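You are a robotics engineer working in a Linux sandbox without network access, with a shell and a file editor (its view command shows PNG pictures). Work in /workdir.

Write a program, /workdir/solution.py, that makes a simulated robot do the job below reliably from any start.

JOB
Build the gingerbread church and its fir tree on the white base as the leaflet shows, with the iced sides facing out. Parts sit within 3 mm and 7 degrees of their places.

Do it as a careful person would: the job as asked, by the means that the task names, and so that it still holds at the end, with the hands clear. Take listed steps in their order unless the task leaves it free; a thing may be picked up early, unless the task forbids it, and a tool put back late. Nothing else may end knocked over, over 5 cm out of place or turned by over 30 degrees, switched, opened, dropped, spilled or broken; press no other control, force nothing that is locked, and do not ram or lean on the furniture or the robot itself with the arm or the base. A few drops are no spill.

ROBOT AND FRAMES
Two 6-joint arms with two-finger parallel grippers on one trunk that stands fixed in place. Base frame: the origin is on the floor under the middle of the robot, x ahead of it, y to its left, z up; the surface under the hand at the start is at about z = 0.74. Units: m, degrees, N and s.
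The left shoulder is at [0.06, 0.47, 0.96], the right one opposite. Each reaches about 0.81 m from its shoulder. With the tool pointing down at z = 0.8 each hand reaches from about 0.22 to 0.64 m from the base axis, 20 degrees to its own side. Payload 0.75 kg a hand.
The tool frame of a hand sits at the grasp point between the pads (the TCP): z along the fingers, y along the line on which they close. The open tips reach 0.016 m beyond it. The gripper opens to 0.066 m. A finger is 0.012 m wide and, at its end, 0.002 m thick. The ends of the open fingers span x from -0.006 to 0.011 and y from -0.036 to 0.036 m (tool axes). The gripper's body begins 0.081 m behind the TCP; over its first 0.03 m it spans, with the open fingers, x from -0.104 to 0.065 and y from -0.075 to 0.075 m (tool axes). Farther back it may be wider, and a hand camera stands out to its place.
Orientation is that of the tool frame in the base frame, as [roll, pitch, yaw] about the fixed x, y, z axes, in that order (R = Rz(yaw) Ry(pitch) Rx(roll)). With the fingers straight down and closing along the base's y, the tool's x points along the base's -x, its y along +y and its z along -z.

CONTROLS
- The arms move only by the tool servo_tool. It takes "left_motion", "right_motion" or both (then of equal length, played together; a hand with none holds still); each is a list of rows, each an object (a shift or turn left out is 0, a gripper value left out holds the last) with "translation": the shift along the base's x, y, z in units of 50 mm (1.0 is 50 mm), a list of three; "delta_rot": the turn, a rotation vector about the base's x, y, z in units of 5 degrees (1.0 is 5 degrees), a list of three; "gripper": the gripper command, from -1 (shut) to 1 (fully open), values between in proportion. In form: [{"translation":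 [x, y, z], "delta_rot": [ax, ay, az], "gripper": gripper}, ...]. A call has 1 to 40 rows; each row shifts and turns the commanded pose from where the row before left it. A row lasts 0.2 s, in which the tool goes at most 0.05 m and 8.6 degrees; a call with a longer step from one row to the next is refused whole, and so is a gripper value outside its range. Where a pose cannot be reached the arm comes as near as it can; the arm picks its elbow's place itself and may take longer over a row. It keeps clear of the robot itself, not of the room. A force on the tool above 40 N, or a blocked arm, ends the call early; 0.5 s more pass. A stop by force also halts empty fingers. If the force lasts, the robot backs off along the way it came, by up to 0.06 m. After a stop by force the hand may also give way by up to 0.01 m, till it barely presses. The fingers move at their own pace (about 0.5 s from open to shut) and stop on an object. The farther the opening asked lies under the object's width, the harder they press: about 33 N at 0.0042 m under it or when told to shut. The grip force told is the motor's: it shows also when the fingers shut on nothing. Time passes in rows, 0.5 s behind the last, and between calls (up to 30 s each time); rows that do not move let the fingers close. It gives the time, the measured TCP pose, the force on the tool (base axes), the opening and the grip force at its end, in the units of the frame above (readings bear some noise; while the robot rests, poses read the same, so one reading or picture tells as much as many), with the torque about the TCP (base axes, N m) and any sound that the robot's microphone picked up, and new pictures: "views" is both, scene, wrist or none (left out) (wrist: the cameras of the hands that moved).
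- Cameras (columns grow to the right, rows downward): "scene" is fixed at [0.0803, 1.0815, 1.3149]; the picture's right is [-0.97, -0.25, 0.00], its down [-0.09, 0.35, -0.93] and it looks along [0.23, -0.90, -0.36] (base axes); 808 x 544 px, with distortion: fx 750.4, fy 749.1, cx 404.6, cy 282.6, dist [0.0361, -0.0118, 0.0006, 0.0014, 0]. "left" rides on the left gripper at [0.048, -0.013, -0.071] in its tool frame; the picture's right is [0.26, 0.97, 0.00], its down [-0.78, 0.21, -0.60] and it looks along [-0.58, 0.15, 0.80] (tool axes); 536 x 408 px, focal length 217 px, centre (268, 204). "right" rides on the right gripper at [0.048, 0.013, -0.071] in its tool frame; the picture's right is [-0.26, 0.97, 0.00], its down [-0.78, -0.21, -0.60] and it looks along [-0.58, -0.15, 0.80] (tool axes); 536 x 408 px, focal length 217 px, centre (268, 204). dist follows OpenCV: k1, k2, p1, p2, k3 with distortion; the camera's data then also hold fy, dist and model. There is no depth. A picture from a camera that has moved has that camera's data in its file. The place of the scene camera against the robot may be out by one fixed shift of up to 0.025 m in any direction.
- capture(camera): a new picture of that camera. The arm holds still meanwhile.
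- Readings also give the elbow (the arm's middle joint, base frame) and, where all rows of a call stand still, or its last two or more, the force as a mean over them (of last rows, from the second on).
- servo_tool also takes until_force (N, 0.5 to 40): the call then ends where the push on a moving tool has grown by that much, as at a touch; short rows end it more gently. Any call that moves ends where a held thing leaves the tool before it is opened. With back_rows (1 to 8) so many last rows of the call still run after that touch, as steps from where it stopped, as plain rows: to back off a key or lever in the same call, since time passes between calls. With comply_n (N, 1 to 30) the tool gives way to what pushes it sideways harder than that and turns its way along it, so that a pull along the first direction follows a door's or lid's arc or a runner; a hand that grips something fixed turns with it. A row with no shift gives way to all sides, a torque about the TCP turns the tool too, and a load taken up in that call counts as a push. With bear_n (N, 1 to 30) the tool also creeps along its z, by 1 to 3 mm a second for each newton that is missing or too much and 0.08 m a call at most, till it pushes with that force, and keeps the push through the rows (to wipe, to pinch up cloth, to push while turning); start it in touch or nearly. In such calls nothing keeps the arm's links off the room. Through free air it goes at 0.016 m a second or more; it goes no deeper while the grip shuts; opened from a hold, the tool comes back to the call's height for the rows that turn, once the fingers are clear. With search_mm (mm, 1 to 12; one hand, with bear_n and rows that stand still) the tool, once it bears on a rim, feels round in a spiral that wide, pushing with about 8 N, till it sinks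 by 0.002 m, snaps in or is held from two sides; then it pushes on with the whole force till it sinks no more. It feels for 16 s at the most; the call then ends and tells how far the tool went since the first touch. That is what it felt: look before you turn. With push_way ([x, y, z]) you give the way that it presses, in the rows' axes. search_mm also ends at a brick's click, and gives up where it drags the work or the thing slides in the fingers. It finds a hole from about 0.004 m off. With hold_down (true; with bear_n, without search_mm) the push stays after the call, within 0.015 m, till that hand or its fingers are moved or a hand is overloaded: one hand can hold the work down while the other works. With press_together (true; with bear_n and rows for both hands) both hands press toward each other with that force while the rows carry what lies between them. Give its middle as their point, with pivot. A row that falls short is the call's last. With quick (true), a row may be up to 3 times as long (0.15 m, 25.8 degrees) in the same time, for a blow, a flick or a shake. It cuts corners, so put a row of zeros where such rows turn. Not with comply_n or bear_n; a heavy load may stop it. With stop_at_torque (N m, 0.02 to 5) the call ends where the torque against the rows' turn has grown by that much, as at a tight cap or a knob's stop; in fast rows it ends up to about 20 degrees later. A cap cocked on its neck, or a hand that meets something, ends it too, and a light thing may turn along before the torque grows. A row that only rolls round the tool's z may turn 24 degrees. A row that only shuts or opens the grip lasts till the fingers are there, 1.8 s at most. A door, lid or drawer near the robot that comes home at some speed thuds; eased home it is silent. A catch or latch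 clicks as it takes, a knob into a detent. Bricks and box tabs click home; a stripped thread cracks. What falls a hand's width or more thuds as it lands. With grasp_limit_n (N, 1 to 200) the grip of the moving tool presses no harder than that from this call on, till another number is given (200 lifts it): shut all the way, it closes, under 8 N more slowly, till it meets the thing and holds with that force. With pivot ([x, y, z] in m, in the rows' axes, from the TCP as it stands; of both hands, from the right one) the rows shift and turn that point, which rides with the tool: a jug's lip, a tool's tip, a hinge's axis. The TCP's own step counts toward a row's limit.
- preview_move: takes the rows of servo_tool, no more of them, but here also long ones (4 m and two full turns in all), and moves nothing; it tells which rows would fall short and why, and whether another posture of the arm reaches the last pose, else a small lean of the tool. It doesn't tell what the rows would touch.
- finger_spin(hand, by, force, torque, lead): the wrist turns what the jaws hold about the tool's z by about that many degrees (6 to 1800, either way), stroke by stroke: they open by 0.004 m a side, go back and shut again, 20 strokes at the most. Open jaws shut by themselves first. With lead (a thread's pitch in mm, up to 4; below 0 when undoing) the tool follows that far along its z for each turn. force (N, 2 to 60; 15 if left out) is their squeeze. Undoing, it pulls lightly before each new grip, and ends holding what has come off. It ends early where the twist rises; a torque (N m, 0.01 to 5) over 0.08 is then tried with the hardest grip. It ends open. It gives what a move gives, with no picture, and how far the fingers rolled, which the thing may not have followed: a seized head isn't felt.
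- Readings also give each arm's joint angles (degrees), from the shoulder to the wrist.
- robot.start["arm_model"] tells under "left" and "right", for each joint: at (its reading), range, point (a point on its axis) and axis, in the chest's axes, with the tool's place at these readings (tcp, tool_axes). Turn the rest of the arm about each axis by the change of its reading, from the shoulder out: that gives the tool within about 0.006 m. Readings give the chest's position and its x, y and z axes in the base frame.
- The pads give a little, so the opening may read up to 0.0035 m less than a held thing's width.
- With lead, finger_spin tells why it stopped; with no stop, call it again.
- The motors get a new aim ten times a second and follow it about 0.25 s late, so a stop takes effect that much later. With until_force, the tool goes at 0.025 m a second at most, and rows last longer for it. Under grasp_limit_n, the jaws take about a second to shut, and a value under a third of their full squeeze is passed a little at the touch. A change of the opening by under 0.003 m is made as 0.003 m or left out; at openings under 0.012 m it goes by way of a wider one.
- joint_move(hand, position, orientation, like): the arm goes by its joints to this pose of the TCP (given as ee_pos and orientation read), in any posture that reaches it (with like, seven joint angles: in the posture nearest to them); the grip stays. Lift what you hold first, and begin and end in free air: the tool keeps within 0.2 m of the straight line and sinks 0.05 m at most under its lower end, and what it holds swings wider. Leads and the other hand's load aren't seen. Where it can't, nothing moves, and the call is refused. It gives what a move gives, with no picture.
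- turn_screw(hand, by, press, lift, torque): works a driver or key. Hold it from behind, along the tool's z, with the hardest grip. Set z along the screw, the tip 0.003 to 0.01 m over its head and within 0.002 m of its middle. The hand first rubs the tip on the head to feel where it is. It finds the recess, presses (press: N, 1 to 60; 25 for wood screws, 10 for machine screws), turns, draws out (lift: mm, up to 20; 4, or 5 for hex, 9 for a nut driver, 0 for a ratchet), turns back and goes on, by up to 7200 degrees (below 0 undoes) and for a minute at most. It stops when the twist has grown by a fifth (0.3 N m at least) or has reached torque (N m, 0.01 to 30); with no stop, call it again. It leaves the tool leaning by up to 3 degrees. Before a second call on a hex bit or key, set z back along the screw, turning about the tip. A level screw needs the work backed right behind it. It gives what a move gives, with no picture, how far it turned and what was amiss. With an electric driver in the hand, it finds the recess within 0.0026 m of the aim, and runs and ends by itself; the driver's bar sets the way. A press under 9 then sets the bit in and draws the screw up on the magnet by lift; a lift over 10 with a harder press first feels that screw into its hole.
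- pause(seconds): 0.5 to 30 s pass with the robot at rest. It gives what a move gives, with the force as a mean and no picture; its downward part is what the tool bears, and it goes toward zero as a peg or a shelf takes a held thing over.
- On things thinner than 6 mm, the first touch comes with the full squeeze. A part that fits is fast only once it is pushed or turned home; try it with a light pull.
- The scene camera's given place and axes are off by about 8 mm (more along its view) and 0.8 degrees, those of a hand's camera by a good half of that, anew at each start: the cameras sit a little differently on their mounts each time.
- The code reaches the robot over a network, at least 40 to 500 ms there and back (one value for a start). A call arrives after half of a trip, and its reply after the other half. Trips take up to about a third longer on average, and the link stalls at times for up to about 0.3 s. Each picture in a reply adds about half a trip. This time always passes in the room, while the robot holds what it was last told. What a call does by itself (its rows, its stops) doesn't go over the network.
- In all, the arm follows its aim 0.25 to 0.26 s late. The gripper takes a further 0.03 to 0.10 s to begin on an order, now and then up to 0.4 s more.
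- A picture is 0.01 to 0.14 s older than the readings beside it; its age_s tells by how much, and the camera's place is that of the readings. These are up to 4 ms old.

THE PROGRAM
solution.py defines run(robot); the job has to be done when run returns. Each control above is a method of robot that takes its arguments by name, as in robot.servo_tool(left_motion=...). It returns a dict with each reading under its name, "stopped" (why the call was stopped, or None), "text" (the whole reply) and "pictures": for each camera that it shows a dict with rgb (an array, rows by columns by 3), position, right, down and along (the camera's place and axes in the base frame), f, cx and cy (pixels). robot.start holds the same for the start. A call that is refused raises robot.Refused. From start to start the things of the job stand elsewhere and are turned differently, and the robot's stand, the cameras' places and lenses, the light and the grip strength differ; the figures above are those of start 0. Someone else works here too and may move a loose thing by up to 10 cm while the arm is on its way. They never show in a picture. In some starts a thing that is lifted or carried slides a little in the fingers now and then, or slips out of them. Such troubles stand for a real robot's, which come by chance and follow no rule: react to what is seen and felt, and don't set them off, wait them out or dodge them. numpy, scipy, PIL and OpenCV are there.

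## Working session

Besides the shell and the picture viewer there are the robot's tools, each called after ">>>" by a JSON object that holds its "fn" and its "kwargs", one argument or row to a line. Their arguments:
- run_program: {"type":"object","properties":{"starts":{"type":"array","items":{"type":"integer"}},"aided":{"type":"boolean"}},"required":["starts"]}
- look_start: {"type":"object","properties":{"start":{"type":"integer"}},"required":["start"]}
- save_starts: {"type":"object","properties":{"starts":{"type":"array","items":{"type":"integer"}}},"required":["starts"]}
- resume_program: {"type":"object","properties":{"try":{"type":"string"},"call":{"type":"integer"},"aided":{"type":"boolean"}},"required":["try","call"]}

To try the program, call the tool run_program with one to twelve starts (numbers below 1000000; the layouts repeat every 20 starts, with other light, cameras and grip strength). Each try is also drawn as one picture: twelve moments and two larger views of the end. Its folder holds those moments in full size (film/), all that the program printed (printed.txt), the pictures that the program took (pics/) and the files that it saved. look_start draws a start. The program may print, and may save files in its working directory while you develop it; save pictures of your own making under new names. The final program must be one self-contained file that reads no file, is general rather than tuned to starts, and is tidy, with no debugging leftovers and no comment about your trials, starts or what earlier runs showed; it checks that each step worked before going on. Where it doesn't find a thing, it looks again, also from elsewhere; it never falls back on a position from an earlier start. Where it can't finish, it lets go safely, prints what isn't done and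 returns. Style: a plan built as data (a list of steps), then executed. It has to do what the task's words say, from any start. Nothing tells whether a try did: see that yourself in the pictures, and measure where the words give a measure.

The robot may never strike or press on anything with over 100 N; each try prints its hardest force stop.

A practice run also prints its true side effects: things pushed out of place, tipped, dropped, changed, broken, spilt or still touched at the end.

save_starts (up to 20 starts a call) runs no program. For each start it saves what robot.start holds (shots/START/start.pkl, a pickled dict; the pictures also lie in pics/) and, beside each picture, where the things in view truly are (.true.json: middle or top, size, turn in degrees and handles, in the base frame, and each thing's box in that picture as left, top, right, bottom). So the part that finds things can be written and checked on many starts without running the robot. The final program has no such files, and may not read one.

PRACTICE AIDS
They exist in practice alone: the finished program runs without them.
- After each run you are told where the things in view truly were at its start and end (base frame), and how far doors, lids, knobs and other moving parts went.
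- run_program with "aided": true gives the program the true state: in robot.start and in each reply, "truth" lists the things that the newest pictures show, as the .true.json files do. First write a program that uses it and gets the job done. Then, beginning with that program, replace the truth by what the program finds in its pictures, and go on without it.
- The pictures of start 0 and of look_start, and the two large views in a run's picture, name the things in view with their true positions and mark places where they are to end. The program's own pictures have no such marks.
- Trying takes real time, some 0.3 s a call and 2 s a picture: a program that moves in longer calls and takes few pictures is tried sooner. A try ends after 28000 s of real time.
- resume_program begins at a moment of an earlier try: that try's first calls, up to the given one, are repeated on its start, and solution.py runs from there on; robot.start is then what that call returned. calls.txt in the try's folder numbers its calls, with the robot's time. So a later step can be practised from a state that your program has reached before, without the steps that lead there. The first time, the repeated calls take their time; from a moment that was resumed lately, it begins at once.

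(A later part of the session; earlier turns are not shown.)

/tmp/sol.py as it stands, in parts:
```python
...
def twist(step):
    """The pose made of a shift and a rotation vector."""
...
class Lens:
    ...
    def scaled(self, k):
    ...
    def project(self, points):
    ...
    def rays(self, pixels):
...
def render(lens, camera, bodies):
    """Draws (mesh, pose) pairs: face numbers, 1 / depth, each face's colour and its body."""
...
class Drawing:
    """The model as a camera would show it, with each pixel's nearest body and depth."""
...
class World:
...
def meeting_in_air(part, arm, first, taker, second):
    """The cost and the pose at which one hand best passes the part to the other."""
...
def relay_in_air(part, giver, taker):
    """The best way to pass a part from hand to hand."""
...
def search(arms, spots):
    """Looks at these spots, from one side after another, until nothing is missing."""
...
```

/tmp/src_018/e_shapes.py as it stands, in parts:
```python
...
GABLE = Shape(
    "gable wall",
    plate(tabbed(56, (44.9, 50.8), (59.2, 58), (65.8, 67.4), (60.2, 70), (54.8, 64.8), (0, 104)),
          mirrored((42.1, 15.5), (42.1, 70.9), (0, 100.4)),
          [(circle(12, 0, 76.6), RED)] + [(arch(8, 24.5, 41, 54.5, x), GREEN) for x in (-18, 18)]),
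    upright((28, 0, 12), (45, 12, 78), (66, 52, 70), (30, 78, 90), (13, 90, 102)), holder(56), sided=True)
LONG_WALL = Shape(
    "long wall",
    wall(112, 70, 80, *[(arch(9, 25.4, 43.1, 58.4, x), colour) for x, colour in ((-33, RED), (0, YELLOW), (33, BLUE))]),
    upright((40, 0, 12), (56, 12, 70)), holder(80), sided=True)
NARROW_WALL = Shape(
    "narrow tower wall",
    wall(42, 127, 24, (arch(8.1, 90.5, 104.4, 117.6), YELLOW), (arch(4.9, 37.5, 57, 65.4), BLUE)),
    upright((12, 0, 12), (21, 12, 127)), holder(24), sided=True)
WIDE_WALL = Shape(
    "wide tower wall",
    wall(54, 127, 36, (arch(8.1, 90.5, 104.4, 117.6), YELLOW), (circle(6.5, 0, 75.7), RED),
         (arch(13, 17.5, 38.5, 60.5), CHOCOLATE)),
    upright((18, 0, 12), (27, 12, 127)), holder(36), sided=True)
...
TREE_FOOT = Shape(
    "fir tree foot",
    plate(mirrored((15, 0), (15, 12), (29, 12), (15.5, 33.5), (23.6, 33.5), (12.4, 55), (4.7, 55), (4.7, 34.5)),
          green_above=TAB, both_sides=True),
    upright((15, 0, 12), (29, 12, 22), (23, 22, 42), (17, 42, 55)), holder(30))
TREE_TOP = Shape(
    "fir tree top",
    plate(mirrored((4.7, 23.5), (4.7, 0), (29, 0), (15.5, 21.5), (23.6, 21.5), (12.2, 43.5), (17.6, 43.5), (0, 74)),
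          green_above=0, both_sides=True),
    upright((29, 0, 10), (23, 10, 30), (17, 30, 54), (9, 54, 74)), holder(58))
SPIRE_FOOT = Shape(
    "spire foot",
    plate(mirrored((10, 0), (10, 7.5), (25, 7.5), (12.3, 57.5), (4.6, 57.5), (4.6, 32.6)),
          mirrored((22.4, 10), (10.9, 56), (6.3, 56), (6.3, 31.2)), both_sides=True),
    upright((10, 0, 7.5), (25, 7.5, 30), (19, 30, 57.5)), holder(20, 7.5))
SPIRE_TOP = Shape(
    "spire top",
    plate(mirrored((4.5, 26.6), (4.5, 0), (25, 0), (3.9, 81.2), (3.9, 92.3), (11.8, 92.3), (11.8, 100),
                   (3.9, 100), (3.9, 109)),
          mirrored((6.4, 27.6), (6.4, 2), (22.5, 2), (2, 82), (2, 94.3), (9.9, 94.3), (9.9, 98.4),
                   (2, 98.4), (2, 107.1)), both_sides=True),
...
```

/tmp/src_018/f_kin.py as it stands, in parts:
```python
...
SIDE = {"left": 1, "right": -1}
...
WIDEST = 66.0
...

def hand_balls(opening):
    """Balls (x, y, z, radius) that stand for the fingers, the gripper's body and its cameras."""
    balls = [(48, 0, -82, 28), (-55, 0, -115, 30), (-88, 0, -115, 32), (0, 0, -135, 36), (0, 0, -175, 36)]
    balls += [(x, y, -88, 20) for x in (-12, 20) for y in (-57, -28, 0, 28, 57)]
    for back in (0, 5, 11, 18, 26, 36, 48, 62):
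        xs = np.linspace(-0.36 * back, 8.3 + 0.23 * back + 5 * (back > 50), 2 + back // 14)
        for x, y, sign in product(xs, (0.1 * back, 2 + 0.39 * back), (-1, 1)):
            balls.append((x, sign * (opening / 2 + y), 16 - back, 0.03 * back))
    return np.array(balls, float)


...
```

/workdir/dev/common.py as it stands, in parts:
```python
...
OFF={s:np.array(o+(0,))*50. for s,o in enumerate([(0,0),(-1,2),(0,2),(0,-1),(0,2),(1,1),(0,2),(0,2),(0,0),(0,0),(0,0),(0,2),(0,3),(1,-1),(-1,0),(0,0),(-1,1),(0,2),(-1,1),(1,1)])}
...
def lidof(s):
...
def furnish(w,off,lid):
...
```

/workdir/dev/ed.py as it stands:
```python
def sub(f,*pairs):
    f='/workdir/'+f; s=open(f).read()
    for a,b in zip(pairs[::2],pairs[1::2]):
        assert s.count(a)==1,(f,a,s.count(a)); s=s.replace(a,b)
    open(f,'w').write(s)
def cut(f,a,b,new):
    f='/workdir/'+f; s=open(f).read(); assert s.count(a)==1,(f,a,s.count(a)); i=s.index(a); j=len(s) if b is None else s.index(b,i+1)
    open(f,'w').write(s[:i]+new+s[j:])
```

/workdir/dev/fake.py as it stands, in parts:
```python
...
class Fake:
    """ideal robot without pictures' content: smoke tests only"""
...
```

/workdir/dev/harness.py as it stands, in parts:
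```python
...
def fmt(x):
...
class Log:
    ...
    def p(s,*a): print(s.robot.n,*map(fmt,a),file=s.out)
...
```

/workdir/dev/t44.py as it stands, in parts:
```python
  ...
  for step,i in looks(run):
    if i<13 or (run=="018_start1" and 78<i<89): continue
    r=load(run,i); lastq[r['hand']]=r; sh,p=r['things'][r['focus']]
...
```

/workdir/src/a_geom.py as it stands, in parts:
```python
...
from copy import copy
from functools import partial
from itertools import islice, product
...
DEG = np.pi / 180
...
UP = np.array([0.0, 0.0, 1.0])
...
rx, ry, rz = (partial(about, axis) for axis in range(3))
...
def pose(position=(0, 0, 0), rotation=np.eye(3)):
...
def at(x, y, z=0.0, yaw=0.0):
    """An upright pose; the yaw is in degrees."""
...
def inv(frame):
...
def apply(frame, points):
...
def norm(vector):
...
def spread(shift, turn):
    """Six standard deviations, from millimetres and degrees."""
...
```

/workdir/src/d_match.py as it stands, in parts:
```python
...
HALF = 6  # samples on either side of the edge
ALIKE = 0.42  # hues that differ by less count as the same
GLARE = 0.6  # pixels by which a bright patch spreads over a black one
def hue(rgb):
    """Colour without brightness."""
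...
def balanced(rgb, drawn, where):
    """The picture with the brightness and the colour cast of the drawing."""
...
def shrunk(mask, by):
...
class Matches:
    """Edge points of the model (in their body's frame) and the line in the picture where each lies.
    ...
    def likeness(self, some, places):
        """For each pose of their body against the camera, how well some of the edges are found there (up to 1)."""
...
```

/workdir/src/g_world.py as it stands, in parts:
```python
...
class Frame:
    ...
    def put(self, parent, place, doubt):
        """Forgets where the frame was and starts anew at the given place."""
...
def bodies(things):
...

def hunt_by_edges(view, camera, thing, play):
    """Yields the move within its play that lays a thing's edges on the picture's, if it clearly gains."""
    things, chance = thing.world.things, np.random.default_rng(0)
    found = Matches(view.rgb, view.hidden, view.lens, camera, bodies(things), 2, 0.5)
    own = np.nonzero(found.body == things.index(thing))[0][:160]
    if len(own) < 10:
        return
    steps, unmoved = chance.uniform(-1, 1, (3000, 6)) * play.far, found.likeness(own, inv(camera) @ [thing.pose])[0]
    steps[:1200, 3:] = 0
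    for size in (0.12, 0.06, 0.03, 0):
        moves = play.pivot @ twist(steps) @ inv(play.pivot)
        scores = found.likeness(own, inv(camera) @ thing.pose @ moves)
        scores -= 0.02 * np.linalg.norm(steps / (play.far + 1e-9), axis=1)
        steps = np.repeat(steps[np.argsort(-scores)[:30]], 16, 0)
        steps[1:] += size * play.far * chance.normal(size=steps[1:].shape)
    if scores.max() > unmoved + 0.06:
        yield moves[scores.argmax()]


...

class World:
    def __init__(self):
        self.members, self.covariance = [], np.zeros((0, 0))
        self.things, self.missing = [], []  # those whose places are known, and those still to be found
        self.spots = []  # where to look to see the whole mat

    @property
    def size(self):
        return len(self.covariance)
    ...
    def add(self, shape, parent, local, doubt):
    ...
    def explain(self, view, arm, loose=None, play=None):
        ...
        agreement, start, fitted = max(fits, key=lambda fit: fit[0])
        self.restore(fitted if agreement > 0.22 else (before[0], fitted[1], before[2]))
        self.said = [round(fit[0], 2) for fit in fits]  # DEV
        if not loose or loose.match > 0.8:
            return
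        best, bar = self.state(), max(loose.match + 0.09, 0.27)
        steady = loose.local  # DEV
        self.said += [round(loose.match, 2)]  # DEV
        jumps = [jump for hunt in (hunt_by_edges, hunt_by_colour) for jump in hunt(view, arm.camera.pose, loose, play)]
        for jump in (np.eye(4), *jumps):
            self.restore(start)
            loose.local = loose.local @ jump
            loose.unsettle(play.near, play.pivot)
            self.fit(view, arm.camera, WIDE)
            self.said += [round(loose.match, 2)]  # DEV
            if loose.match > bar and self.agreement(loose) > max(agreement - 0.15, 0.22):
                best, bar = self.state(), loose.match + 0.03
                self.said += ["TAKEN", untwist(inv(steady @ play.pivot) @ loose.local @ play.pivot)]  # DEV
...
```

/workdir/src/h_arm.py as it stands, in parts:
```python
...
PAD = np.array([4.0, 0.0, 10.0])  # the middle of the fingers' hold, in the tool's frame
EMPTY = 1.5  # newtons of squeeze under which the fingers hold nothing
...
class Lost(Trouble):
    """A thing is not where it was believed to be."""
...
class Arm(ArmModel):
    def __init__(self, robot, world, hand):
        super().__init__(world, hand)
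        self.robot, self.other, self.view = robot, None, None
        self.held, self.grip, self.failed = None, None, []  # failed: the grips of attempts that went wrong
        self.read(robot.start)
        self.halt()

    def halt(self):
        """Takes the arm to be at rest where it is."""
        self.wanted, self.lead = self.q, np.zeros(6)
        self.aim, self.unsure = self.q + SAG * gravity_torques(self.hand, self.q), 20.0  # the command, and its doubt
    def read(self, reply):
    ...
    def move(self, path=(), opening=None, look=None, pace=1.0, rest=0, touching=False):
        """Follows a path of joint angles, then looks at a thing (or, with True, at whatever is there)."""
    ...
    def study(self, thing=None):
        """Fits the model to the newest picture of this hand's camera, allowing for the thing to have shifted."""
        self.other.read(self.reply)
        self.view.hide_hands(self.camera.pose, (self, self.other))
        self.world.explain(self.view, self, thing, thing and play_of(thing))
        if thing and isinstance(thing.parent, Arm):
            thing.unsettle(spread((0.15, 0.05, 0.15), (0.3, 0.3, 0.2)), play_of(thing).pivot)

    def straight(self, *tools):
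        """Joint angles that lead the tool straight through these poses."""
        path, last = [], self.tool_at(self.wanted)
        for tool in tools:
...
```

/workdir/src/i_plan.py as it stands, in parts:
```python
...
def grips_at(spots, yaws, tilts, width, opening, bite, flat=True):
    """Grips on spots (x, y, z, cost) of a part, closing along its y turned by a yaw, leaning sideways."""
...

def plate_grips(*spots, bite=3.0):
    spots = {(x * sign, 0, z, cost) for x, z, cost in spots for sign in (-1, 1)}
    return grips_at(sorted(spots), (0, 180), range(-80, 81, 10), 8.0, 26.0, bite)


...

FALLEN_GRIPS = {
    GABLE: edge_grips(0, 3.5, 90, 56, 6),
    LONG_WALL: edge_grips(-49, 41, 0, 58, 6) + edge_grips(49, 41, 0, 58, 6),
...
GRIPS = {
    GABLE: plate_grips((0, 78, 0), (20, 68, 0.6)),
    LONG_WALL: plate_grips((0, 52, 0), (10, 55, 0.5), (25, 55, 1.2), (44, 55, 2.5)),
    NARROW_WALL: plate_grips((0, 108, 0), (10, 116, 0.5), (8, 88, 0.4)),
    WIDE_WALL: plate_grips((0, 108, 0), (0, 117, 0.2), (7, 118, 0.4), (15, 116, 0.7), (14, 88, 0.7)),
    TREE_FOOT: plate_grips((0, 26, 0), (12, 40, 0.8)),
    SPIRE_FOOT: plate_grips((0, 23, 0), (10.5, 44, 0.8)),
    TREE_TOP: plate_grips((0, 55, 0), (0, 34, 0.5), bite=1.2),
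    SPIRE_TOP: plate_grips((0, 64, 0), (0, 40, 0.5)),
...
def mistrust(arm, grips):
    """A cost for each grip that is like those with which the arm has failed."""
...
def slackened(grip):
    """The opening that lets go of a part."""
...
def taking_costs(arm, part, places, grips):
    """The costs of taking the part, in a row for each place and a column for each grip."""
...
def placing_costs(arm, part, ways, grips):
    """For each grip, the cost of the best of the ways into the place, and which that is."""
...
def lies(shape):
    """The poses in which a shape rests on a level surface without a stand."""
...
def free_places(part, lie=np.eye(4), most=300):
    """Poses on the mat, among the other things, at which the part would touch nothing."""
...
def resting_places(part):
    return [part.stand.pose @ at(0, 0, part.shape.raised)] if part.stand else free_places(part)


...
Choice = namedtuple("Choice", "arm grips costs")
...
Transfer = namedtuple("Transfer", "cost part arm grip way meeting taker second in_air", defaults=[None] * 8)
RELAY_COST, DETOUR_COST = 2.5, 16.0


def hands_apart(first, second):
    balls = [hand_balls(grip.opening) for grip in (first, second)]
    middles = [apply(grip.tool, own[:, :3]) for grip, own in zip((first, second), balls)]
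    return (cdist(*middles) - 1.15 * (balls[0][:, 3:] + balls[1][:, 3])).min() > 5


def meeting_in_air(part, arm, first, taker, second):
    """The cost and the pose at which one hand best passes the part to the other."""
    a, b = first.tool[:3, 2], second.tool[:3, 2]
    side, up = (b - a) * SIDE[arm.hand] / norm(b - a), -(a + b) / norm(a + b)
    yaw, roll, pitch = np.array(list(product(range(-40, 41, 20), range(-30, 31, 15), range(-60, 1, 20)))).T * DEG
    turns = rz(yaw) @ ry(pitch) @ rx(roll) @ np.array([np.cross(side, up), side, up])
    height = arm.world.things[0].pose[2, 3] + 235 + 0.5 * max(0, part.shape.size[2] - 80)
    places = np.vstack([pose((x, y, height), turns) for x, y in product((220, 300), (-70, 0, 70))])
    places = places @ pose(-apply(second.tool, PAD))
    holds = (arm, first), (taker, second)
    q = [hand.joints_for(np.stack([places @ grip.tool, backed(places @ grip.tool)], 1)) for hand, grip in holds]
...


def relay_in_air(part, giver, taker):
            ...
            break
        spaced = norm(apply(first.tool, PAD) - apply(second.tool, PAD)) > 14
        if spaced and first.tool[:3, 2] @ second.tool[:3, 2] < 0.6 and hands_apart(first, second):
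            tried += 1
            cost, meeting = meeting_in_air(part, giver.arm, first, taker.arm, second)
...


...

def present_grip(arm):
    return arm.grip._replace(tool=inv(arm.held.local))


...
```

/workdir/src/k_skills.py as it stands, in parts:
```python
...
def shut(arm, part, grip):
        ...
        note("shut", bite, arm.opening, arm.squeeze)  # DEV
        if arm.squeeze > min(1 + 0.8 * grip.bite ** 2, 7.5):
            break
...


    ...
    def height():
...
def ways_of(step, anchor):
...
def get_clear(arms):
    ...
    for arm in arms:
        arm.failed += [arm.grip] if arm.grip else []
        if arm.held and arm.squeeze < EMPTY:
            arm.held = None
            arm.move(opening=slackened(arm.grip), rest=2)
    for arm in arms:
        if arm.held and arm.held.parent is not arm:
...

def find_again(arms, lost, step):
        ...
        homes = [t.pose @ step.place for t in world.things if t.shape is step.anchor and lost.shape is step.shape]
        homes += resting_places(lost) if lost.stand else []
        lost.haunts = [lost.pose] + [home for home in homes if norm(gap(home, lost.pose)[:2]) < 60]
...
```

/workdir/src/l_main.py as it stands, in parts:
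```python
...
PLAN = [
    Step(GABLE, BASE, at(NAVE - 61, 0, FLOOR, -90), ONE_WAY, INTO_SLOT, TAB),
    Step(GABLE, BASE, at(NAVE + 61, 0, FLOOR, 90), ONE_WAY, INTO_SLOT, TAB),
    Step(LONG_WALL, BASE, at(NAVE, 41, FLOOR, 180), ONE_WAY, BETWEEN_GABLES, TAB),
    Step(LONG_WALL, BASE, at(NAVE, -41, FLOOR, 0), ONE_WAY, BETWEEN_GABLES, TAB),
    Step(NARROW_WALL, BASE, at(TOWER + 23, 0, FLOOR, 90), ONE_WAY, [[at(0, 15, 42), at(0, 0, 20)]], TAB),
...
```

```bash
cd /workdir/dev && cp -r ../src /tmp/src_019 && python - <<'EOF'
from ed import *
sub('src/h_arm.py','''                self.halt()
            if self.held and self.squeeze < EMPTY:
                raise Lost(self.held, "slipped out of the fingers")
            if stopped:
''','''                self.other.read(self.reply)
                self.other.halt()
                self.halt()
            for arm in (self, self.other):
                if arm.held and arm.squeeze < EMPTY:
                    part, arm.held = arm.held, None
                    raise Lost(part, "slipped out of the fingers")
            if stopped and len(path):
''')
sub('src/k_skills.py','min(1 + 0.8 * grip.bite ** 2, 7.5)','np.clip(2.5 * grip.bite - 1, 3, 7.5)',
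'''        arm.failed += [arm.grip] if arm.grip else []
        if arm.held and arm.squeeze < EMPTY:
            arm.held = None
            arm.move(opening=slackened(arm.grip), rest=2)
''','''        if arm.grip:
            arm.failed.append(arm.grip)
            if not arm.held and arm.opening < slackened(arm.grip) - 3:
                arm.move(opening=slackened(arm.grip), rest=2)
''')
cut('src/i_plan.py','def plate_grips(','GRIPS = {\n    GABLE: plate_grips((0, 78','''def plate_grips(*spots, tilts=range(-80, 81, 10), bite=3.0):
    spots = {(x * sign, 0, z, cost) for x, z, cost in spots for sign in (-1, 1)}
    return grips_at(sorted(spots), (0, 180), tilts, 8.0, 26.0, bite)


def low_grips(*spots, bite=3.0):
    """Grips on a plate from below and from the sides, which leave its top free."""
    grips = plate_grips(*[(x, z, 0) for x, z in spots], tilts=range(90, 271, 18), bite=bite)
    return [grip._replace(cost=1) for grip in grips if apply(grip.tool, PAD)[0] * grip.tool[0, 2] < 10]


def edge_grips(x, z, across, width, bite=4.5):
    """Grips from edge to edge of a plate that lies on its face, closing at an angle to its height."""
    turns = [ry((across + half) * DEG) @ rx(side * DEG) for half, side in product((0, 180), (-90, 90))]
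    level = grips_at([(0, 0, 3.5, 0), (0, 0, 5, 1.5)], [0], range(-45, 46, 15), width, min(width + 16, WIDEST), bite)
    return [grip._replace(tool=pose((x, 0, z), turn) @ grip.tool, flat=False) for turn, grip in product(turns, level)]


FALLEN_GRIPS = {
    GABLE: low_grips((0, 16), (30, 28)) + edge_grips(0, 3.5, 90, 56, 6),
    LONG_WALL: low_grips((0, 16), (42, 26)) + edge_grips(-49, 41, 0, 58, 6) + edge_grips(49, 41, 0, 58, 6),
    NARROW_WALL: low_grips((0, 18), (0, 50)) + edge_grips(0, 30, 90, 42) + edge_grips(0, 90, 90, 42),
    WIDE_WALL: low_grips((0, 18), (10, 50)) + edge_grips(0, 30, 90, 54) + edge_grips(0, 90, 90, 54),
    TREE_FOOT: low_grips((0, 10)) + edge_grips(0, 3.5, 90, 30),
    SPIRE_FOOT: low_grips((0, 10)) + edge_grips(0, 9, 90, 50),
    TREE_TOP: low_grips((13, 8), bite=1.35) + edge_grips(0, 22, 90, 47, 2.5),
    SPIRE_TOP: low_grips((13, 9)) + edge_grips(0, 2, 90, 50),
}
''')
sub('src/i_plan.py','(0, 34, 0.5), bite=1.2)','(0, 34, 0.5), bite=1.35)',
'''    return [part.stand.pose @ at(0, 0, part.shape.raised)] if part.stand else free_places(part)
''','''    if not part.stand:
        return free_places(part)
    return part.stand.pose @ [at(0, 0, part.shape.raised, yaw) for yaw in (0, 180)]
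''','RELAY_COST, DETOUR_COST = 2.5, 16.0','RELAY_COST, DETOUR_COST = 2.5, 8.0')
cut('src/i_plan.py','def hands_apart(','def meeting_in_air','''def hands_apart(first, second):
    """Whether two hands can hold a part at once with these grips."""
    if norm(apply(first.tool, PAD) - apply(second.tool, PAD)) < 14 or first.tool[:3, 2] @ second.tool[:3, 2] > 0.6:
        return False
    balls = [hand_balls(grip.opening) for grip in (first, second)]
    middles = [apply(grip.tool, own[:, :3]) for grip, own in zip((first, second), balls)]
    return (cdist(*middles) - 1.15 * (balls[0][:, 3:] + balls[1][:, 3])).min() > 5


''')
sub('src/i_plan.py','''        spaced = norm(apply(first.tool, PAD) - apply(second.tool, PAD)) > 14
        if spaced and first.tool[:3, 2] @ second.tool[:3, 2] < 0.6 and hands_apart(first, second):
''','''        if hands_apart(first, second):
''','''    a, b = first.tool[:3, 2], second.tool[:3, 2]
''','''    a, b = first.tool[:3, 2], second.tool[:3, :3] @ rx(DEG) @ UP
''')
cut('src/i_plan.py','def present_grip(',None,'''def go_between(arm, shape, taker):
    """The grips with which an arm could hold a plate for the taker, who can place it."""
    grips, order = GRIPS[shape] + FALLEN_GRIPS[shape], np.argsort(taker.costs)[:40]
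    costs = [next((taker.costs[k] for k in order if hands_apart(grip, taker.grips[k])), np.inf) for grip in grips]
    return Choice(arm, grips, DETOUR_COST + np.add(costs, [grip.cost + 4 * (not grip.flat) for grip in grips]))


def present_grip(arm):
    return arm.grip._replace(tool=inv(arm.held.local))


def best_transfer(arms, parts, ways):
    """The cheapest way to bring one of the parts to its place, directly or by changes of grip."""
    options, givers, shape = [Transfer(np.inf)], [], parts[0].shape

    def best():
        return min(options, key=lambda option: option.cost)

    def add_relays(takers):
        for taker, (part, giver) in product(takers, sorted(givers, key=lambda entry: entry[1].costs.min())):
            by_hand = taker.arm is not giver.arm and shape in FALLEN_GRIPS
            for relay in [relay_in_air] * by_hand + [relay_at_rest]:
                if RELAY_COST + giver.costs.min() + taker.costs.min() + 0.5 < best().cost:
                    options.append(relay(part, giver, taker))

    holding = [(arm.held, arm) for arm in arms if arm.held]
    for part, arm in holding or product(parts, arms):
        if holding:
            grips, taking = [present_grip(arm)], np.zeros(1)
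        else:
            grips = GRIPS[shape] + (FALLEN_GRIPS.get(shape, []) if part.pose[2, 2] < 0.8 else [])
            taking = taking_costs(arm, part, [part.pose], grips)[0] + mistrust(arm, grips)
        placing, way = placing_costs(arm, part, ways, grips)
        k = np.argmin(taking + placing)
        options.append(Transfer(taking[k] + placing[k], part, arm, grips[k], way[k]))
        givers.append((part, Choice(arm, grips, taking + [0.4 * min(grip.cost, 4) for grip in grips])))
    placers = [Choice(arm, GRIPS[shape], placing_costs(arm, parts[0], ways, GRIPS[shape])[0]) for arm in arms]
    add_relays(placers)
    if best().cost > RELAY_COST + DETOUR_COST and shape in FALLEN_GRIPS:
        add_relays([go_between(placer.arm.other, shape, placer) for placer in placers])
    if best().cost == np.inf:
        raise Lost(parts[0], "cannot be brought to its place by either arm")
    return best()
''')
sub('src/f_kin.py','def hand_balls(opening):','@cache\ndef hand_balls(opening):')
sub('src/a_geom.py','from functools import partial','from functools import cache, partial')
sub('src/k_skills.py','homes += resting_places(lost) if lost.stand else []','homes += list(resting_places(lost)) if lost.stand else []')
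EOF
cat > t46.py <<'EOF'
"""planner chains for fallen parts"""
from harness import *
from fake import Fake
R=np.random.default_rng(int(sys.argv[1]))
for s in map(int,sys.argv[2:]):
    f=Fake(s); w=World(); A=[Arm(f,w,h) for h in SIDE]; furnish(w,OFF[s],lidof(s)); A[0].other,A[1].other=A[::-1]
    print('==',s,OFF[s][:2])
    for st in PLAN:
        an=next(t for t in w.things if t.shape is st.anchor); p=[t for t in w.things if t.shape is st.shape and not t.placed][0]; t0=time.time()
        L=lies(p.shape); F=free_places(p,L[R.integers(len(L))])
        if len(F):
            F=F[np.argsort(np.linalg.norm(F[:,:2,3]-p.pose[:2,3],axis=1))[R.integers(max(1,len(F)//3))]]; p.put(w.mat,F,spread(1,1)); out=[]
            try:
                for k in range(5):
                    m=best_transfer(A,[p],ways_of(st,an)); out.append(fmt(m).replace(p.name,''))
                    if m.meeting is None: break
                    for a in A: a.held=None
                    m.taker.held,m.taker.grip=p,m.second; p.put(m.taker,m.taker.pose@inv(m.second.tool),spread(1,1))
            except Trouble as e: out.append('*** FAIL')
            print(p.name,np.round(F[:2,3]),'%.0fs'%(time.time()-t0),' | '.join(out))
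        for a in A: a.held=None
        p.put(an,an.pose@st.place,spread(1,1)); p.placed=True
EOF
(python t46.py 0 12 0 > /tmp/a.txt 2>&1 &) ; python t46.py 1 3 1 2>&1; sleep 15; cat /tmp/a.txt
```

```text
/workdir/dev/harness.py:9: RuntimeWarning: invalid value encountered in arccos
  g=lambda g:g and '%s t%.0f'%(np.round(apply(g.tool,PAD)),np.arccos(-g.tool[2,2])/DEG)
== 3 [  0. -50.]
narrow tower wall [478. 196.] 1s *** FAIL
narrow tower wall [372.  93.] 1s *** FAIL
roof [ 275. -204.] 0s 1.2  right [ 0.  0. 18.] t30
roof [298.  24.] 1s 0.6  right [ 0.  0. 18.] t10
peppermint stick [ 373. -365.] 0s 3.0  right [0. 0. 3.] t0
tower lid [ 325. -309.] 0s 2.0  right [ 0.  0. 12.] t20
fir tree foot [331.  45.] 2s 6.4  left [-0. -5.  4.] t90 -> right [ 0.  0. 26.] t30 at [223.  12. 962.] | 1.5  right [ 0.  0. 26.] t30
spire foot [342. -12.] 1s 5.9  left [-0. -5.  9.] t90 -> right [ 0.  0. 23.] t20 at [226.   9. 965.] | 0.7  right [ 0.  0. 23.] t20
fir tree top [294. -33.] 1s 4.5  left [-0. -5. 22.] t60
spire top [345. -42.] 1s 4.9  right [-0. -4.  2.] t90
== 1 [-50. 100.]
narrow tower wall [427. 219.] 1s *** FAIL
narrow tower wall [428. 344.] 1s *** FAIL
wide tower wall [ 319. -286.] 1s 6.1  right [ 0. -5. 30.] t90 -> left [  0.   0. 117.] t10 at [250. -22. 897.] | 0.8  left [  0.  -0. 117.] t10
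wide tower wall [ 328. -285.] 1s 5.6  right [ 0.  4. 30.] t90 -> left [  0.   0. 117.] t0 at [285. -23. 914.] | 0.7  left [  0.   0. 117.] tnan
roof [245. -41.] 12s 5.4  right [ 0.  0. 18.] t0 -> right [ 0.  0. 18.] t40 at [ 265. -101.  750.] | 1.8  right [ 0.  0. 18.] t40
roof [261. 142.] 2s 0.4  left [ 0.  0. 18.] t10
peppermint stick [ 275. -127.] 0s 3.3  right [0. 0. 3.] t10
tower lid [ 309. -336.] 3s 6.1  right [ 0.  0. 12.] t10 -> left [ 0.  0. 12.] t0 at [258.  -0. 750.] | 0.8  left [-0.  0. 12.] tnan
fir tree foot [281. 216.] 2s 15.8  left [-0. -5.  4.] t90 -> right [ 0.  0. 26.] t50 at [215.  15. 965.] | 4.8  right [ 0.  0. 26.] t50 -> left [-12.   0.  40.] t30 at [226.  -6. 944.] | 1.6  left [-12.   0.  40.] t30
spire foot [267. 161.] 1s 8.2  right [-0. -5.  9.] t60 -> left [-10.   0.  44.] t40 at [210. -17. 944.] | 1.6  left [-11.   0.  44.] t40
fir tree top [231. 166.] 1s 4.5  left [-0. -5. 22.] t60
spire top [268.  61.] 0s 4.6  left [ 0. -4.  2.] t90
/workdir/dev/harness.py:9: RuntimeWarning: invalid value encountered in arccos
  g=lambda g:g and '%s t%.0f'%(np.round(apply(g.tool,PAD)),np.arccos(-g.tool[2,2])/DEG)
== 12 [  0. 150.]
long wall [ 402. -158.] 1s 5.6  right [-49.   4.  41.] t90 -> left [ 0.  0. 52.] t20 at [208. -18. 938.] | 1.0  left [-0. -0. 52.] t20
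long wall [ 401. -169.] 2s 5.1  right [49. -5. 41.] t90 -> left [ 0.  0. 52.] t10 at [216. -16. 936.] | 0.3  left [ 0.  0. 52.] t10
narrow tower wall [368. 431.] 1s *** FAIL
narrow tower wall [368. 431.] 1s *** FAIL
wide tower wall [ 355. -121.] 1s 5.7  right [ 0. -5. 30.] t90 -> left [  0.   0. 117.] t10 at [250. -22. 897.] | 0.8  left [ -0.   0. 117.] t10
wide tower wall [ 357. -111.] 1s 5.3  right [ 0.  4. 30.] t90 -> left [  0.   0. 117.] t0 at [285. -23. 914.] | 0.7  left [ -0.  -0. 117.] tnan
roof [282.  14.] 0s 2.5  left [ 0.  0. 18.] t50
roof [303. 233.] 2s 0.4  left [ 0.  0. 18.] t10
peppermint stick [ 440. -204.] 1s 7.4  right [0. 0. 3.] t0 -> right [0. 0. 3.] t30 at [ 295. -230.  763.] | 1.9  right [-0.  0.  3.] t30
tower lid [ 310. -120.] 3s 6.0  right [ 0.  0. 12.] t0 -> left [ 0.  0. 12.] t10 at [294. -15. 750.] | 0.9  left [-0.  0. 12.] t10
fir tree foot [346. 165.] 2s 17.4  left [ 0. -5.  4.] t75 -> right [ 0.  0. 26.] t40 at [297.  10. 961.] | 5.2  right [ 0.  0. 26.] t40 -> left [-12.   0.  40.] t50 at [230.  11. 946.] | 2.2  left [-12.  -0.  40.] t50
spire foot [347. 164.] 2s 14.9  left [-0. -5.  9.] t90 -> right [ 0.  0. 23.] t40 at [219.  12. 966.] | 4.3  right [-0.  0. 23.] t40 -> left [-10.   0.  44.] t30 at [222.  -2. 940.] | 1.3  left [-11.  -0.  44.] t30
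fir tree top [352. 194.] 1s 15.0  left [-0. -5. 22.] t90 -> right [-13.   0.   8.] t126 at [231.  10. 984.] | 4.1  right [-13.  -0.   8.] t126 -> left [ 0.  0. 55.] t10 at [265. -20. 960.] | 0.9  left [ 0.  0. 55.] t10
spire top [346.  95.] 0s 5.3  left [ 0. -4.  2.] t75
== 0 [0. 0.]
narrow tower wall [478. 246.] 1s *** FAIL
narrow tower wall [477. 119.] 1s *** FAIL
roof [ 293. -171.] 0s 1.6  right [ 0.  0. 18.] t40
roof [297.  88.] 1s 1.1  right [ 0.  0. 18.] t20
peppermint stick [ 360. -362.] 0s *** FAIL
tower lid [ 360. -362.] 0s 2.4  right [ 0.  0. 12.] t30
fir tree foot [318. -41.] 1s 6.0  right [ 0. -5.  4.] t90 -> left [ 0.  0. 26.] t20 at [231.  -3. 961.] | 1.1  left [-0.  0. 26.] t20
spire foot [366. 117.] 1s 5.9  left [ 0. -5.  9.] t90 -> right [ 0.  0. 23.] t30 at [223.  11. 965.] | 1.2  right [ 0.  0. 23.] t30
fir tree top [269.  47.] 1s 4.3  left [-0. -5. 22.] t60
spire top [364. 123.] 0s 5.2  left [ 0. -4.  2.] t90
```

```bash
cd /workdir/dev && sed -i 's/np.arccos(-g.tool\[2,2\])/np.arccos(np.clip(-g.tool[2,2],-1,1))/' harness.py && python - <<'EOF'
from harness import *
from fake import Fake
s=3;R=np.random.default_rng(0)
f=Fake(s); w=World(); A=[Arm(f,w,h) for h in SIDE]; furnish(w,OFF[s],lidof(s)); A[0].other,A[1].other=A[::-1]
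for st in PLAN[:6]:
    an=w.base; p=[t for t in w.things if t.shape is st.shape and not t.placed][0]
    if st.shape is NARROW_WALL:
        F=free_places(p,lies(p.shape)[0]); G=FALLEN_GRIPS[p.shape]
        for a in A: print(a.hand,len(F),taking_costs(a,p,F[:12],G).min(1))
        print(F[:12,:2,3].T)
        pl=[Choice(a,GRIPS[p.shape],placing_costs(a,p,ways_of(st,an),GRIPS[p.shape])[0]) for a in A]
        print([c.costs.min() for c in pl],[np.isfinite(go_between(c.arm.other,p.shape,c).costs).sum() for c in pl])
        p.put(w.mat,F[0],spread(1,1))
        g=Choice(A[0],G,taking_costs(A[0],p,[p.pose],G)[0]); print(fmt(relay_in_air(p,g,pl[1])) if relay_in_air(p,g,pl[1]).part else None)
        k=g.costs.argmin(); j=pl[1].costs.argmin(); print(apply(G[k].tool,PAD),apply(pl[1].grips[j].tool,PAD),hands_apart(G[k],pl[1].grips[j]),meeting_in_air(p,A[0],G[k],A[1],pl[1].grips[j]))
    p.put(an,an.pose@st.place,spread(1,1)); p.placed=True
EOF
```

```text
left 12 [inf inf inf inf inf inf inf inf inf inf inf inf]
right 12 [1.823     inf 1.8571 1.7342    inf    inf 1.8009 1.8519 1.8704 1.8408    inf 1.8402]
[[ 257.1742  367.8058  247.5331  273.5192  478.4435  477.0627  298.0108  241.714   243.1159  383.3179  374.917   258.7168]
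 [-312.2954  239.0506 -321.0876 -321.5977  196.3667   66.5681 -302.9844 -327.7469 -306.3467 -364.6097  220.113  -315.6634]]
[np.float64(3.62558643026303), np.float64(0.6906316896754721)] [np.int64(193), np.int64(167)]
None
[ 0.  0. 18.] [  0.   0. 108.] True (np.float64(0.361748889978777), array([[ -0.5833,  -0.7264,   0.3635, 180.7469],
       [  0.2593,  -0.5906,  -0.7642,  82.533 ],
       [  0.7698,  -0.3515,   0.5328, 950.9544],
       [  0.    ,   0.    ,   0.    ,   1.    ]]))
left 12 [inf inf inf inf inf inf inf inf inf inf inf inf]
right 12 [1.823     inf 1.8571 1.7342    inf    inf 1.8009 1.8519 1.8704 1.8408    inf 1.8402]
[[ 257.1742  367.8058  247.5331  273.5192  478.4435  477.0627  298.0108  241.714   243.1159  383.3179  374.917   258.7168]
 [-312.2954  239.0506 -321.0876 -321.5977  196.3667   66.5681 -302.9844 -327.7469 -306.3467 -364.6097  220.113  -315.6634]]
[np.float64(1.3377900287988589), np.float64(0.48374315331511497)] [np.int64(192), np.int64(179)]
None
[ 0.  0. 18.] [  0.   0. 108.] True (np.float64(0.21725346914880891), array([[  0.4924,  -0.7736,  -0.3989, 263.0773],
       [  0.5868,   0.6335,  -0.5042,  54.458 ],
       [  0.6428,   0.0142,   0.7659, 925.7795],
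       [  0.    ,   0.    ,   0.    ,   1.    ]]))
```

```bash
cd /workdir/dev && python - <<'EOF'
import re
s=open('t44.py').read()
s=s.replace('''if i<13 or (run=="018_start1" and 78<i<89): continue''','''if i<13 or (run=="019_start22" and (76<i<83 or 86<i<99)) or (run=="019_start32" and i>143): continue''')
open('t44.py','w').write(s)
EOF
(python t44.py 019_start22 1 > /tmp/a.txt 2>&1 &); python t44.py 019_start32 1 > /tmp/b.txt 2>&1; sleep 20; grep -c . /tmp/a.txt /tmp/b.txt; grep -E '\*\*\*|Error' /tmp/a.txt /tmp/b.txt; tail -n1 /tmp/a.txt /tmp/b.txt
```

```text
/tmp/a.txt:55
/tmp/b.txt:65
/tmp/a.txt:47 own  narrow tower wall [0. 0. 6.] err 5.3 0.4 *** 1.3s 0.84 0.32 0.43 TAKEN
/tmp/a.txt:48 side narrow tower wall [ 4.  0. 12.] err 11.7 3.1 *** 2.2s 0.92 0.35 0.45 TAKEN 0.42
/tmp/a.txt:53 own  narrow tower wall [ 4.  0. 14.] err 3.2 0.6 *** 2.4s 0.81 0.05 0.43 TAKEN 0.39 0.54 TAKEN
/tmp/a.txt:55 side narrow tower wall [-1.  0.  6.] err 5.4 0.1 *** 0.5s 0.88
/tmp/a.txt:60 own  wide tower wall [ 5.  0. 13.] err 4.3 0.3 *** 1.6s 0.92 0.42 0.57 TAKEN 0.69 TAKEN 0.57
/tmp/a.txt:62 side wide tower wall [7. 0. 7.] err 9.8 0.4 *** 2.9s 0.87 0.00 0.00 0.95 TAKEN 0.68
/tmp/a.txt:101 own  peppermint stick [ 4.  0. 11.] err 3.3 0.6 *** 1.7s 0.82 0.00 0.29 TAKEN 0.71 TAKEN 0.00
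/tmp/a.txt:102 own  peppermint stick [6. 0. 5.] err 7.2 2.9 *** 1.9s 0.85 0.50 0.61 TAKEN 0.02
/tmp/a.txt:103 side peppermint stick [-7.  0.  9.] err 11.4 0.0 *** 2.5s 0.89 0.08 0.26 0.00 0.02
/tmp/a.txt:104 own  peppermint stick [10.  0. 11.] err 6.0 1.7 *** 2.0s 0.87 0.11 0.05 0.62 TAKEN
/tmp/a.txt:105 own  peppermint stick [-7.  0.  7.] err 6.0 0.7 *** 2.6s 0.88 0.19 0.36 TAKEN 0.41 TAKEN 0.62 TAKEN
/tmp/a.txt:130 own  spire foot [3. 0. 6.] err 6.9 0.3 *** 0.8s 0.89 0.39 0.39
/tmp/a.txt:131 own  spire foot [-1.  0.  5.] err 7.1 7.4 *** 2.0s 0.85 0.33 0.42 0.43 TAKEN
/tmp/a.txt:132 side spire foot [-5.  0.  8.] err 7.2 1.8 *** 2.7s 0.78 0.01 0.38 TAKEN 0.35 0.00
/tmp/a.txt:137 own  fir tree top [-9.  0.  7.] err 4.0 1.5 *** 1.7s 0.96 0.00 0.00 0.52 TAKEN 0.53
/tmp/a.txt:139 side fir tree top [3. 0. 9.] err 7.6 2.0 *** 1.9s 0.82 0.44 0.57 TAKEN 0.73 TAKEN
/tmp/b.txt:18 side gable wall [6. 0. 6.] err 8.9 0.6 *** 1.2s 0.87 0.57 0.53
/tmp/b.txt:20 side gable wall [1. 0. 5.] err 3.6 0.7 *** 0.3s 0.89
/tmp/b.txt:26 own  gable wall [6. 0. 9.] err 10.4 0.9 *** 1.6s 0.76 0.46 0.51 0.31
/tmp/b.txt:27 own  gable wall [-5.  0. 12.] err 7.0 3.4 *** 2.3s 0.88 0.25 0.37 TAKEN 0.42 TAKEN 0.33
/tmp/b.txt:28 side gable wall [-4.  0.  8.] err 7.1 0.5 *** 1.5s 0.84 0.57 0.78 TAKEN 0.50
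/tmp/b.txt:29 side gable wall [-7.  0.  6.] err 5.5 2.8 *** 1.4s 0.83 0.43 0.72 TAKEN 0.75
/tmp/b.txt:36 own  long wall [4. 0. 6.] err 8.3 6.2 *** 1.8s 0.75 0.33 0.44 TAKEN 0.41
/tmp/b.txt:38 side long wall [11.  0.  5.] err 19.4 4.4 *** 2.2s 0.89 0.40 0.54 TAKEN 0.58 TAKEN
/tmp/b.txt:39 side long wall [1. 0. 8.] err 6.3 0.9 *** 1.3s 0.89 0.45 0.66 TAKEN
/tmp/b.txt:58 own  narrow tower wall [2. 0. 7.] err 3.1 0.5 *** 1.8s 0.85 0.49 0.62 TAKEN 0.70 TAKEN
/tmp/b.txt:59 side narrow tower wall [7. 0. 7.] err 7.0 2.4 *** 1.3s 0.83 0.33 0.64 TAKEN
/tmp/b.txt:66 side narrow tower wall [ 5.  0. 12.] err 4.1 1.5 *** 2.1s 0.86 0.62 0.86 TAKEN 0.88
/tmp/b.txt:79 own  wide tower wall [8. 0. 6.] err 4.2 0.3 *** 2.4s 0.80 0.09 0.53 TAKEN 0.51 0.54
/tmp/b.txt:111 own  peppermint stick [-9.  0.  7.] err 11.3 0.3 *** 1.7s 0.90 0.39 0.24 0.36
/tmp/b.txt:112 side peppermint stick [-3.  0. 12.] err 12.3 0.0 *** 2.6s 0.85 0.07 0.07 0.26 0.02
/tmp/b.txt:114 own  peppermint stick [9. 0. 7.] err 11.0 0.3 *** 1.8s 0.79 0.52 0.53 0.17
/tmp/b.txt:132 own  fir tree foot [-3.  0.  9.] err 7.3 2.1 *** 1.1s 0.79 0.41 0.52 TAKEN 0.06
/tmp/b.txt:139 own  spire foot [4. 0. 7.] err 8.6 0.0 *** 0.8s 0.87 0.18 0.12
/tmp/b.txt:140 own  spire foot [-1.  0.  9.] err 8.5 0.6 *** 2.2s 0.77 0.28 0.35 0.37
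==> /tmp/a.txt <==
0.2962962962962963

==> /tmp/b.txt <==
0.296875
```

```bash
cd /workdir/dev && python - <<'EOF'
from ed import *
cut('src/g_world.py','def hunt_by_edges(','class World:','''def skin(thing, count):
    """Points all over a thing, about so many on its largest side: where each lies, the way it faces, and its hue."""
    cell = np.sqrt(np.prod(np.sort(thing.shape.size)[1:]) / count)
    lens, rows = Lens(5000 / cell, 50, 50, 101, 101), []
    for turn in (*rx(np.arange(4) * np.pi / 2), *ry(np.array([-1, 1]) * np.pi / 2)):
        camera = pose(thing.shape.middle, turn) @ pose(-5000 * UP)
        face_at, nearness, colours, _ = render(lens, camera, [(thing.mesh, np.eye(4))])
        v, u = np.nonzero(face_at)
        points = apply(camera, lens.rays(np.c_[u, v]) / nearness[v, u, None])
        rows.append(np.c_[points, np.tile(-turn[:, 2], (len(u), 1)), hue(colours)[face_at[v, u]]])
    return np.split(np.vstack(rows).astype(np.float32), (3, 6), axis=1)


class Palette:
    """How well a picture's colours speak for poses of one thing, given where the others are."""

    def __init__(self, view, camera, thing, count):
        self.lens, self.camera, self.skin = view.lens.scaled(0.5), camera, skin(thing, count)
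        rgb, hidden = (cv2.resize(image.astype(np.float32), None, None, 0.5, 0.5, cv2.INTER_AREA)
                       for image in (view.rgb, view.hidden))
        rest = Drawing(self.lens, camera, bodies(other for other in thing.world.things if other is not thing))
        seen = hue(balanced(rgb, rest.rgb, hidden == 0))
        unexplained = (np.linalg.norm(seen - hue(rest.rgb), axis=2) > CLOSE_HUE) | (rest.owner <= 0)
        plain = np.linalg.norm(seen - hue(thing.mesh.colours[0]), axis=2) < CLOSE_HUE
        self.layers = np.dstack([seen, plain, unexplained, rest.nearness + hidden]).astype(np.float32)
        self.traces = np.argwhere(shrunk(plain & unexplained & (hidden == 0), 1))[:, ::-1]

    def worth(self, places):
        """For each pose, the area in the picture that has the thing's colours, less the area that has not."""
        points, normals, hues = self.skin
        local = (inv(self.camera) @ places).astype(np.float32)
        turns, shifts = local[:, :3, :3].swapaxes(1, 2), local[:, None, :3, 3]
        near = points @ turns + shifts
        depth = np.maximum(near[..., 2], 40)
        area = np.maximum(-np.einsum("ijk,ijk->ij", near, normals @ turns), 0) / depth ** 3
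        u, v = np.moveaxis(np.rint(np.clip(self.lens.project(near), -1, 9999)).astype(int), -1, 0)
        inside = (u >= 0) & (v >= 0) & (u < self.lens.width) & (v < self.lens.height)
        seen = self.layers[v * inside, u * inside]
        found = np.maximum(((seen[..., :2] - hues) ** 2).sum(-1) < CLOSE_HUE ** 2, 0.5 * seen[..., 2])
        gain = np.where(found > 0, found * (0.1 + 0.9 * seen[..., 3]), -1)
        return (gain * area * (inside & (seen[..., 4] * depth < 1))).sum(1)


def hunt(thing, play, worth, toll):
    """The move within its play that gives a thing the worthiest pose, and what that gains over staying."""
    chance = np.random.default_rng(0)
    steps = chance.uniform(-1, 1, (3000, 6)) * play.far
    steps[:1200, 3:] = 0
    for size in (0.12, 0.06, 0.03, 0):
        moves = play.pivot @ twist(steps) @ inv(play.pivot)
        scores = worth(thing.pose @ moves) - toll * np.linalg.norm(steps / (play.far + 1e-9), axis=1)
        steps = np.repeat(steps[np.argsort(-scores)[:30]], 16, 0)
        steps[1:] += size * play.far * chance.normal(size=steps[1:].shape)
    return moves[scores.argmax()], scores.max() - worth(thing.pose[None])[0]


def likely_moves(view, camera, thing, play):
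    """Yields moves after which a thing's edges, or its colours, would lie clearly better on the picture's."""
    things, palette = thing.world.things, Palette(view, camera, thing, 400)
    found = Matches(view.rgb, view.hidden, view.lens, camera, bodies(things), 2, 0.5)
    own = np.nonzero(found.body == things.index(thing))[0][:160]
    if len(own) >= 10:
        whole = thing.area * 400 / np.prod(np.sort(thing.shape.size)[1:]) / view.lens.f ** 2 + 1e-3
        for worth in (lambda places: found.likeness(own, inv(camera) @ places),
                      lambda places: palette.worth(places) / whole):
            move, gain = hunt(thing, play, worth, 0.02)
            if gain > 0.06:
                yield move


''')
sub('src/g_world.py','''        jumps = [jump for hunt in (hunt_by_edges, hunt_by_colour) for jump in hunt(view, arm.camera.pose, loose, play)]
        for jump in (np.eye(4), *jumps):''','''        for jump in (np.eye(4), *likely_moves(view, arm.camera.pose, loose, play)):''')
sub('src/d_match.py','ALIKE = 0.42  # hues that differ by less count as the same','ALIKE, CLOSE_HUE = 0.42, 0.33  # hues that differ by less count as the same: at an edge, and within a patch')
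EOF
(python t44.py 019_start22 1 > /tmp/a2.txt 2>&1 &); python t44.py 019_start32 1 > /tmp/b2.txt 2>&1; sleep 20;  grep -E 'Error' /tmp/a2.txt /tmp/b2.txt; tail -qn1 /tmp/a2.txt /tmp/b2.txt; cat > cmp44.py <<'EOF'
import re,sys,numpy as np
def rd(fs): return [(l.split('[')[0],float(m[1]),float(m[2])) for f in fs for l in open(f) if (m:=re.search(r'err (\S+) .*?(\S+)s ',l))]
a=rd(['/tmp/a.txt','/tmp/b.txt']); b=rd(['/tmp/a2.txt','/tmp/b2.txt'])
for x,y in zip(a,b):
    if abs(x[1]-y[1])>2: print(x,y[1:])
print([np.mean([v[k] for v in z]).round(2) for z in (a,b) for k in (1,2)])
EOF
python cmp44.py
```

```text
0.25925925925925924
0.265625
('29 own  long wall ', 0.6, 1.8) (3.8, 2.6)
('60 own  wide tower wall ', 4.3, 1.6) (1.5, 2.2)
('104 own  peppermint stick ', 6.0, 2.0) (9.1, 2.8)
('130 own  spire foot ', 6.9, 0.8) (0.4, 1.7)
('131 own  spire foot ', 7.1, 2.0) (5.0, 2.6)
('132 side spire foot ', 7.2, 2.7) (3.8, 3.5)
('139 side fir tree top ', 7.6, 1.9) (1.5, 2.6)
('38 side long wall ', 19.4, 2.2) (9.8, 2.6)
('49 own  long wall ', 0.9, 2.5) (12.8, 3.2)
('59 side narrow tower wall ', 7.0, 1.3) (19.3, 2.7)
('132 own  fir tree foot ', 7.3, 1.1) (1.8, 1.6)
('133 own  fir tree foot ', 0.3, 2.5) (2.5, 3.3)
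('139 own  spire foot ', 8.6, 0.8) (0.5, 1.6)
('140 own  spire foot ', 8.5, 2.2) (1.4, 2.7)
[np.float64(2.82), np.float64(2.11), np.float64(2.66), np.float64(2.8)]
```

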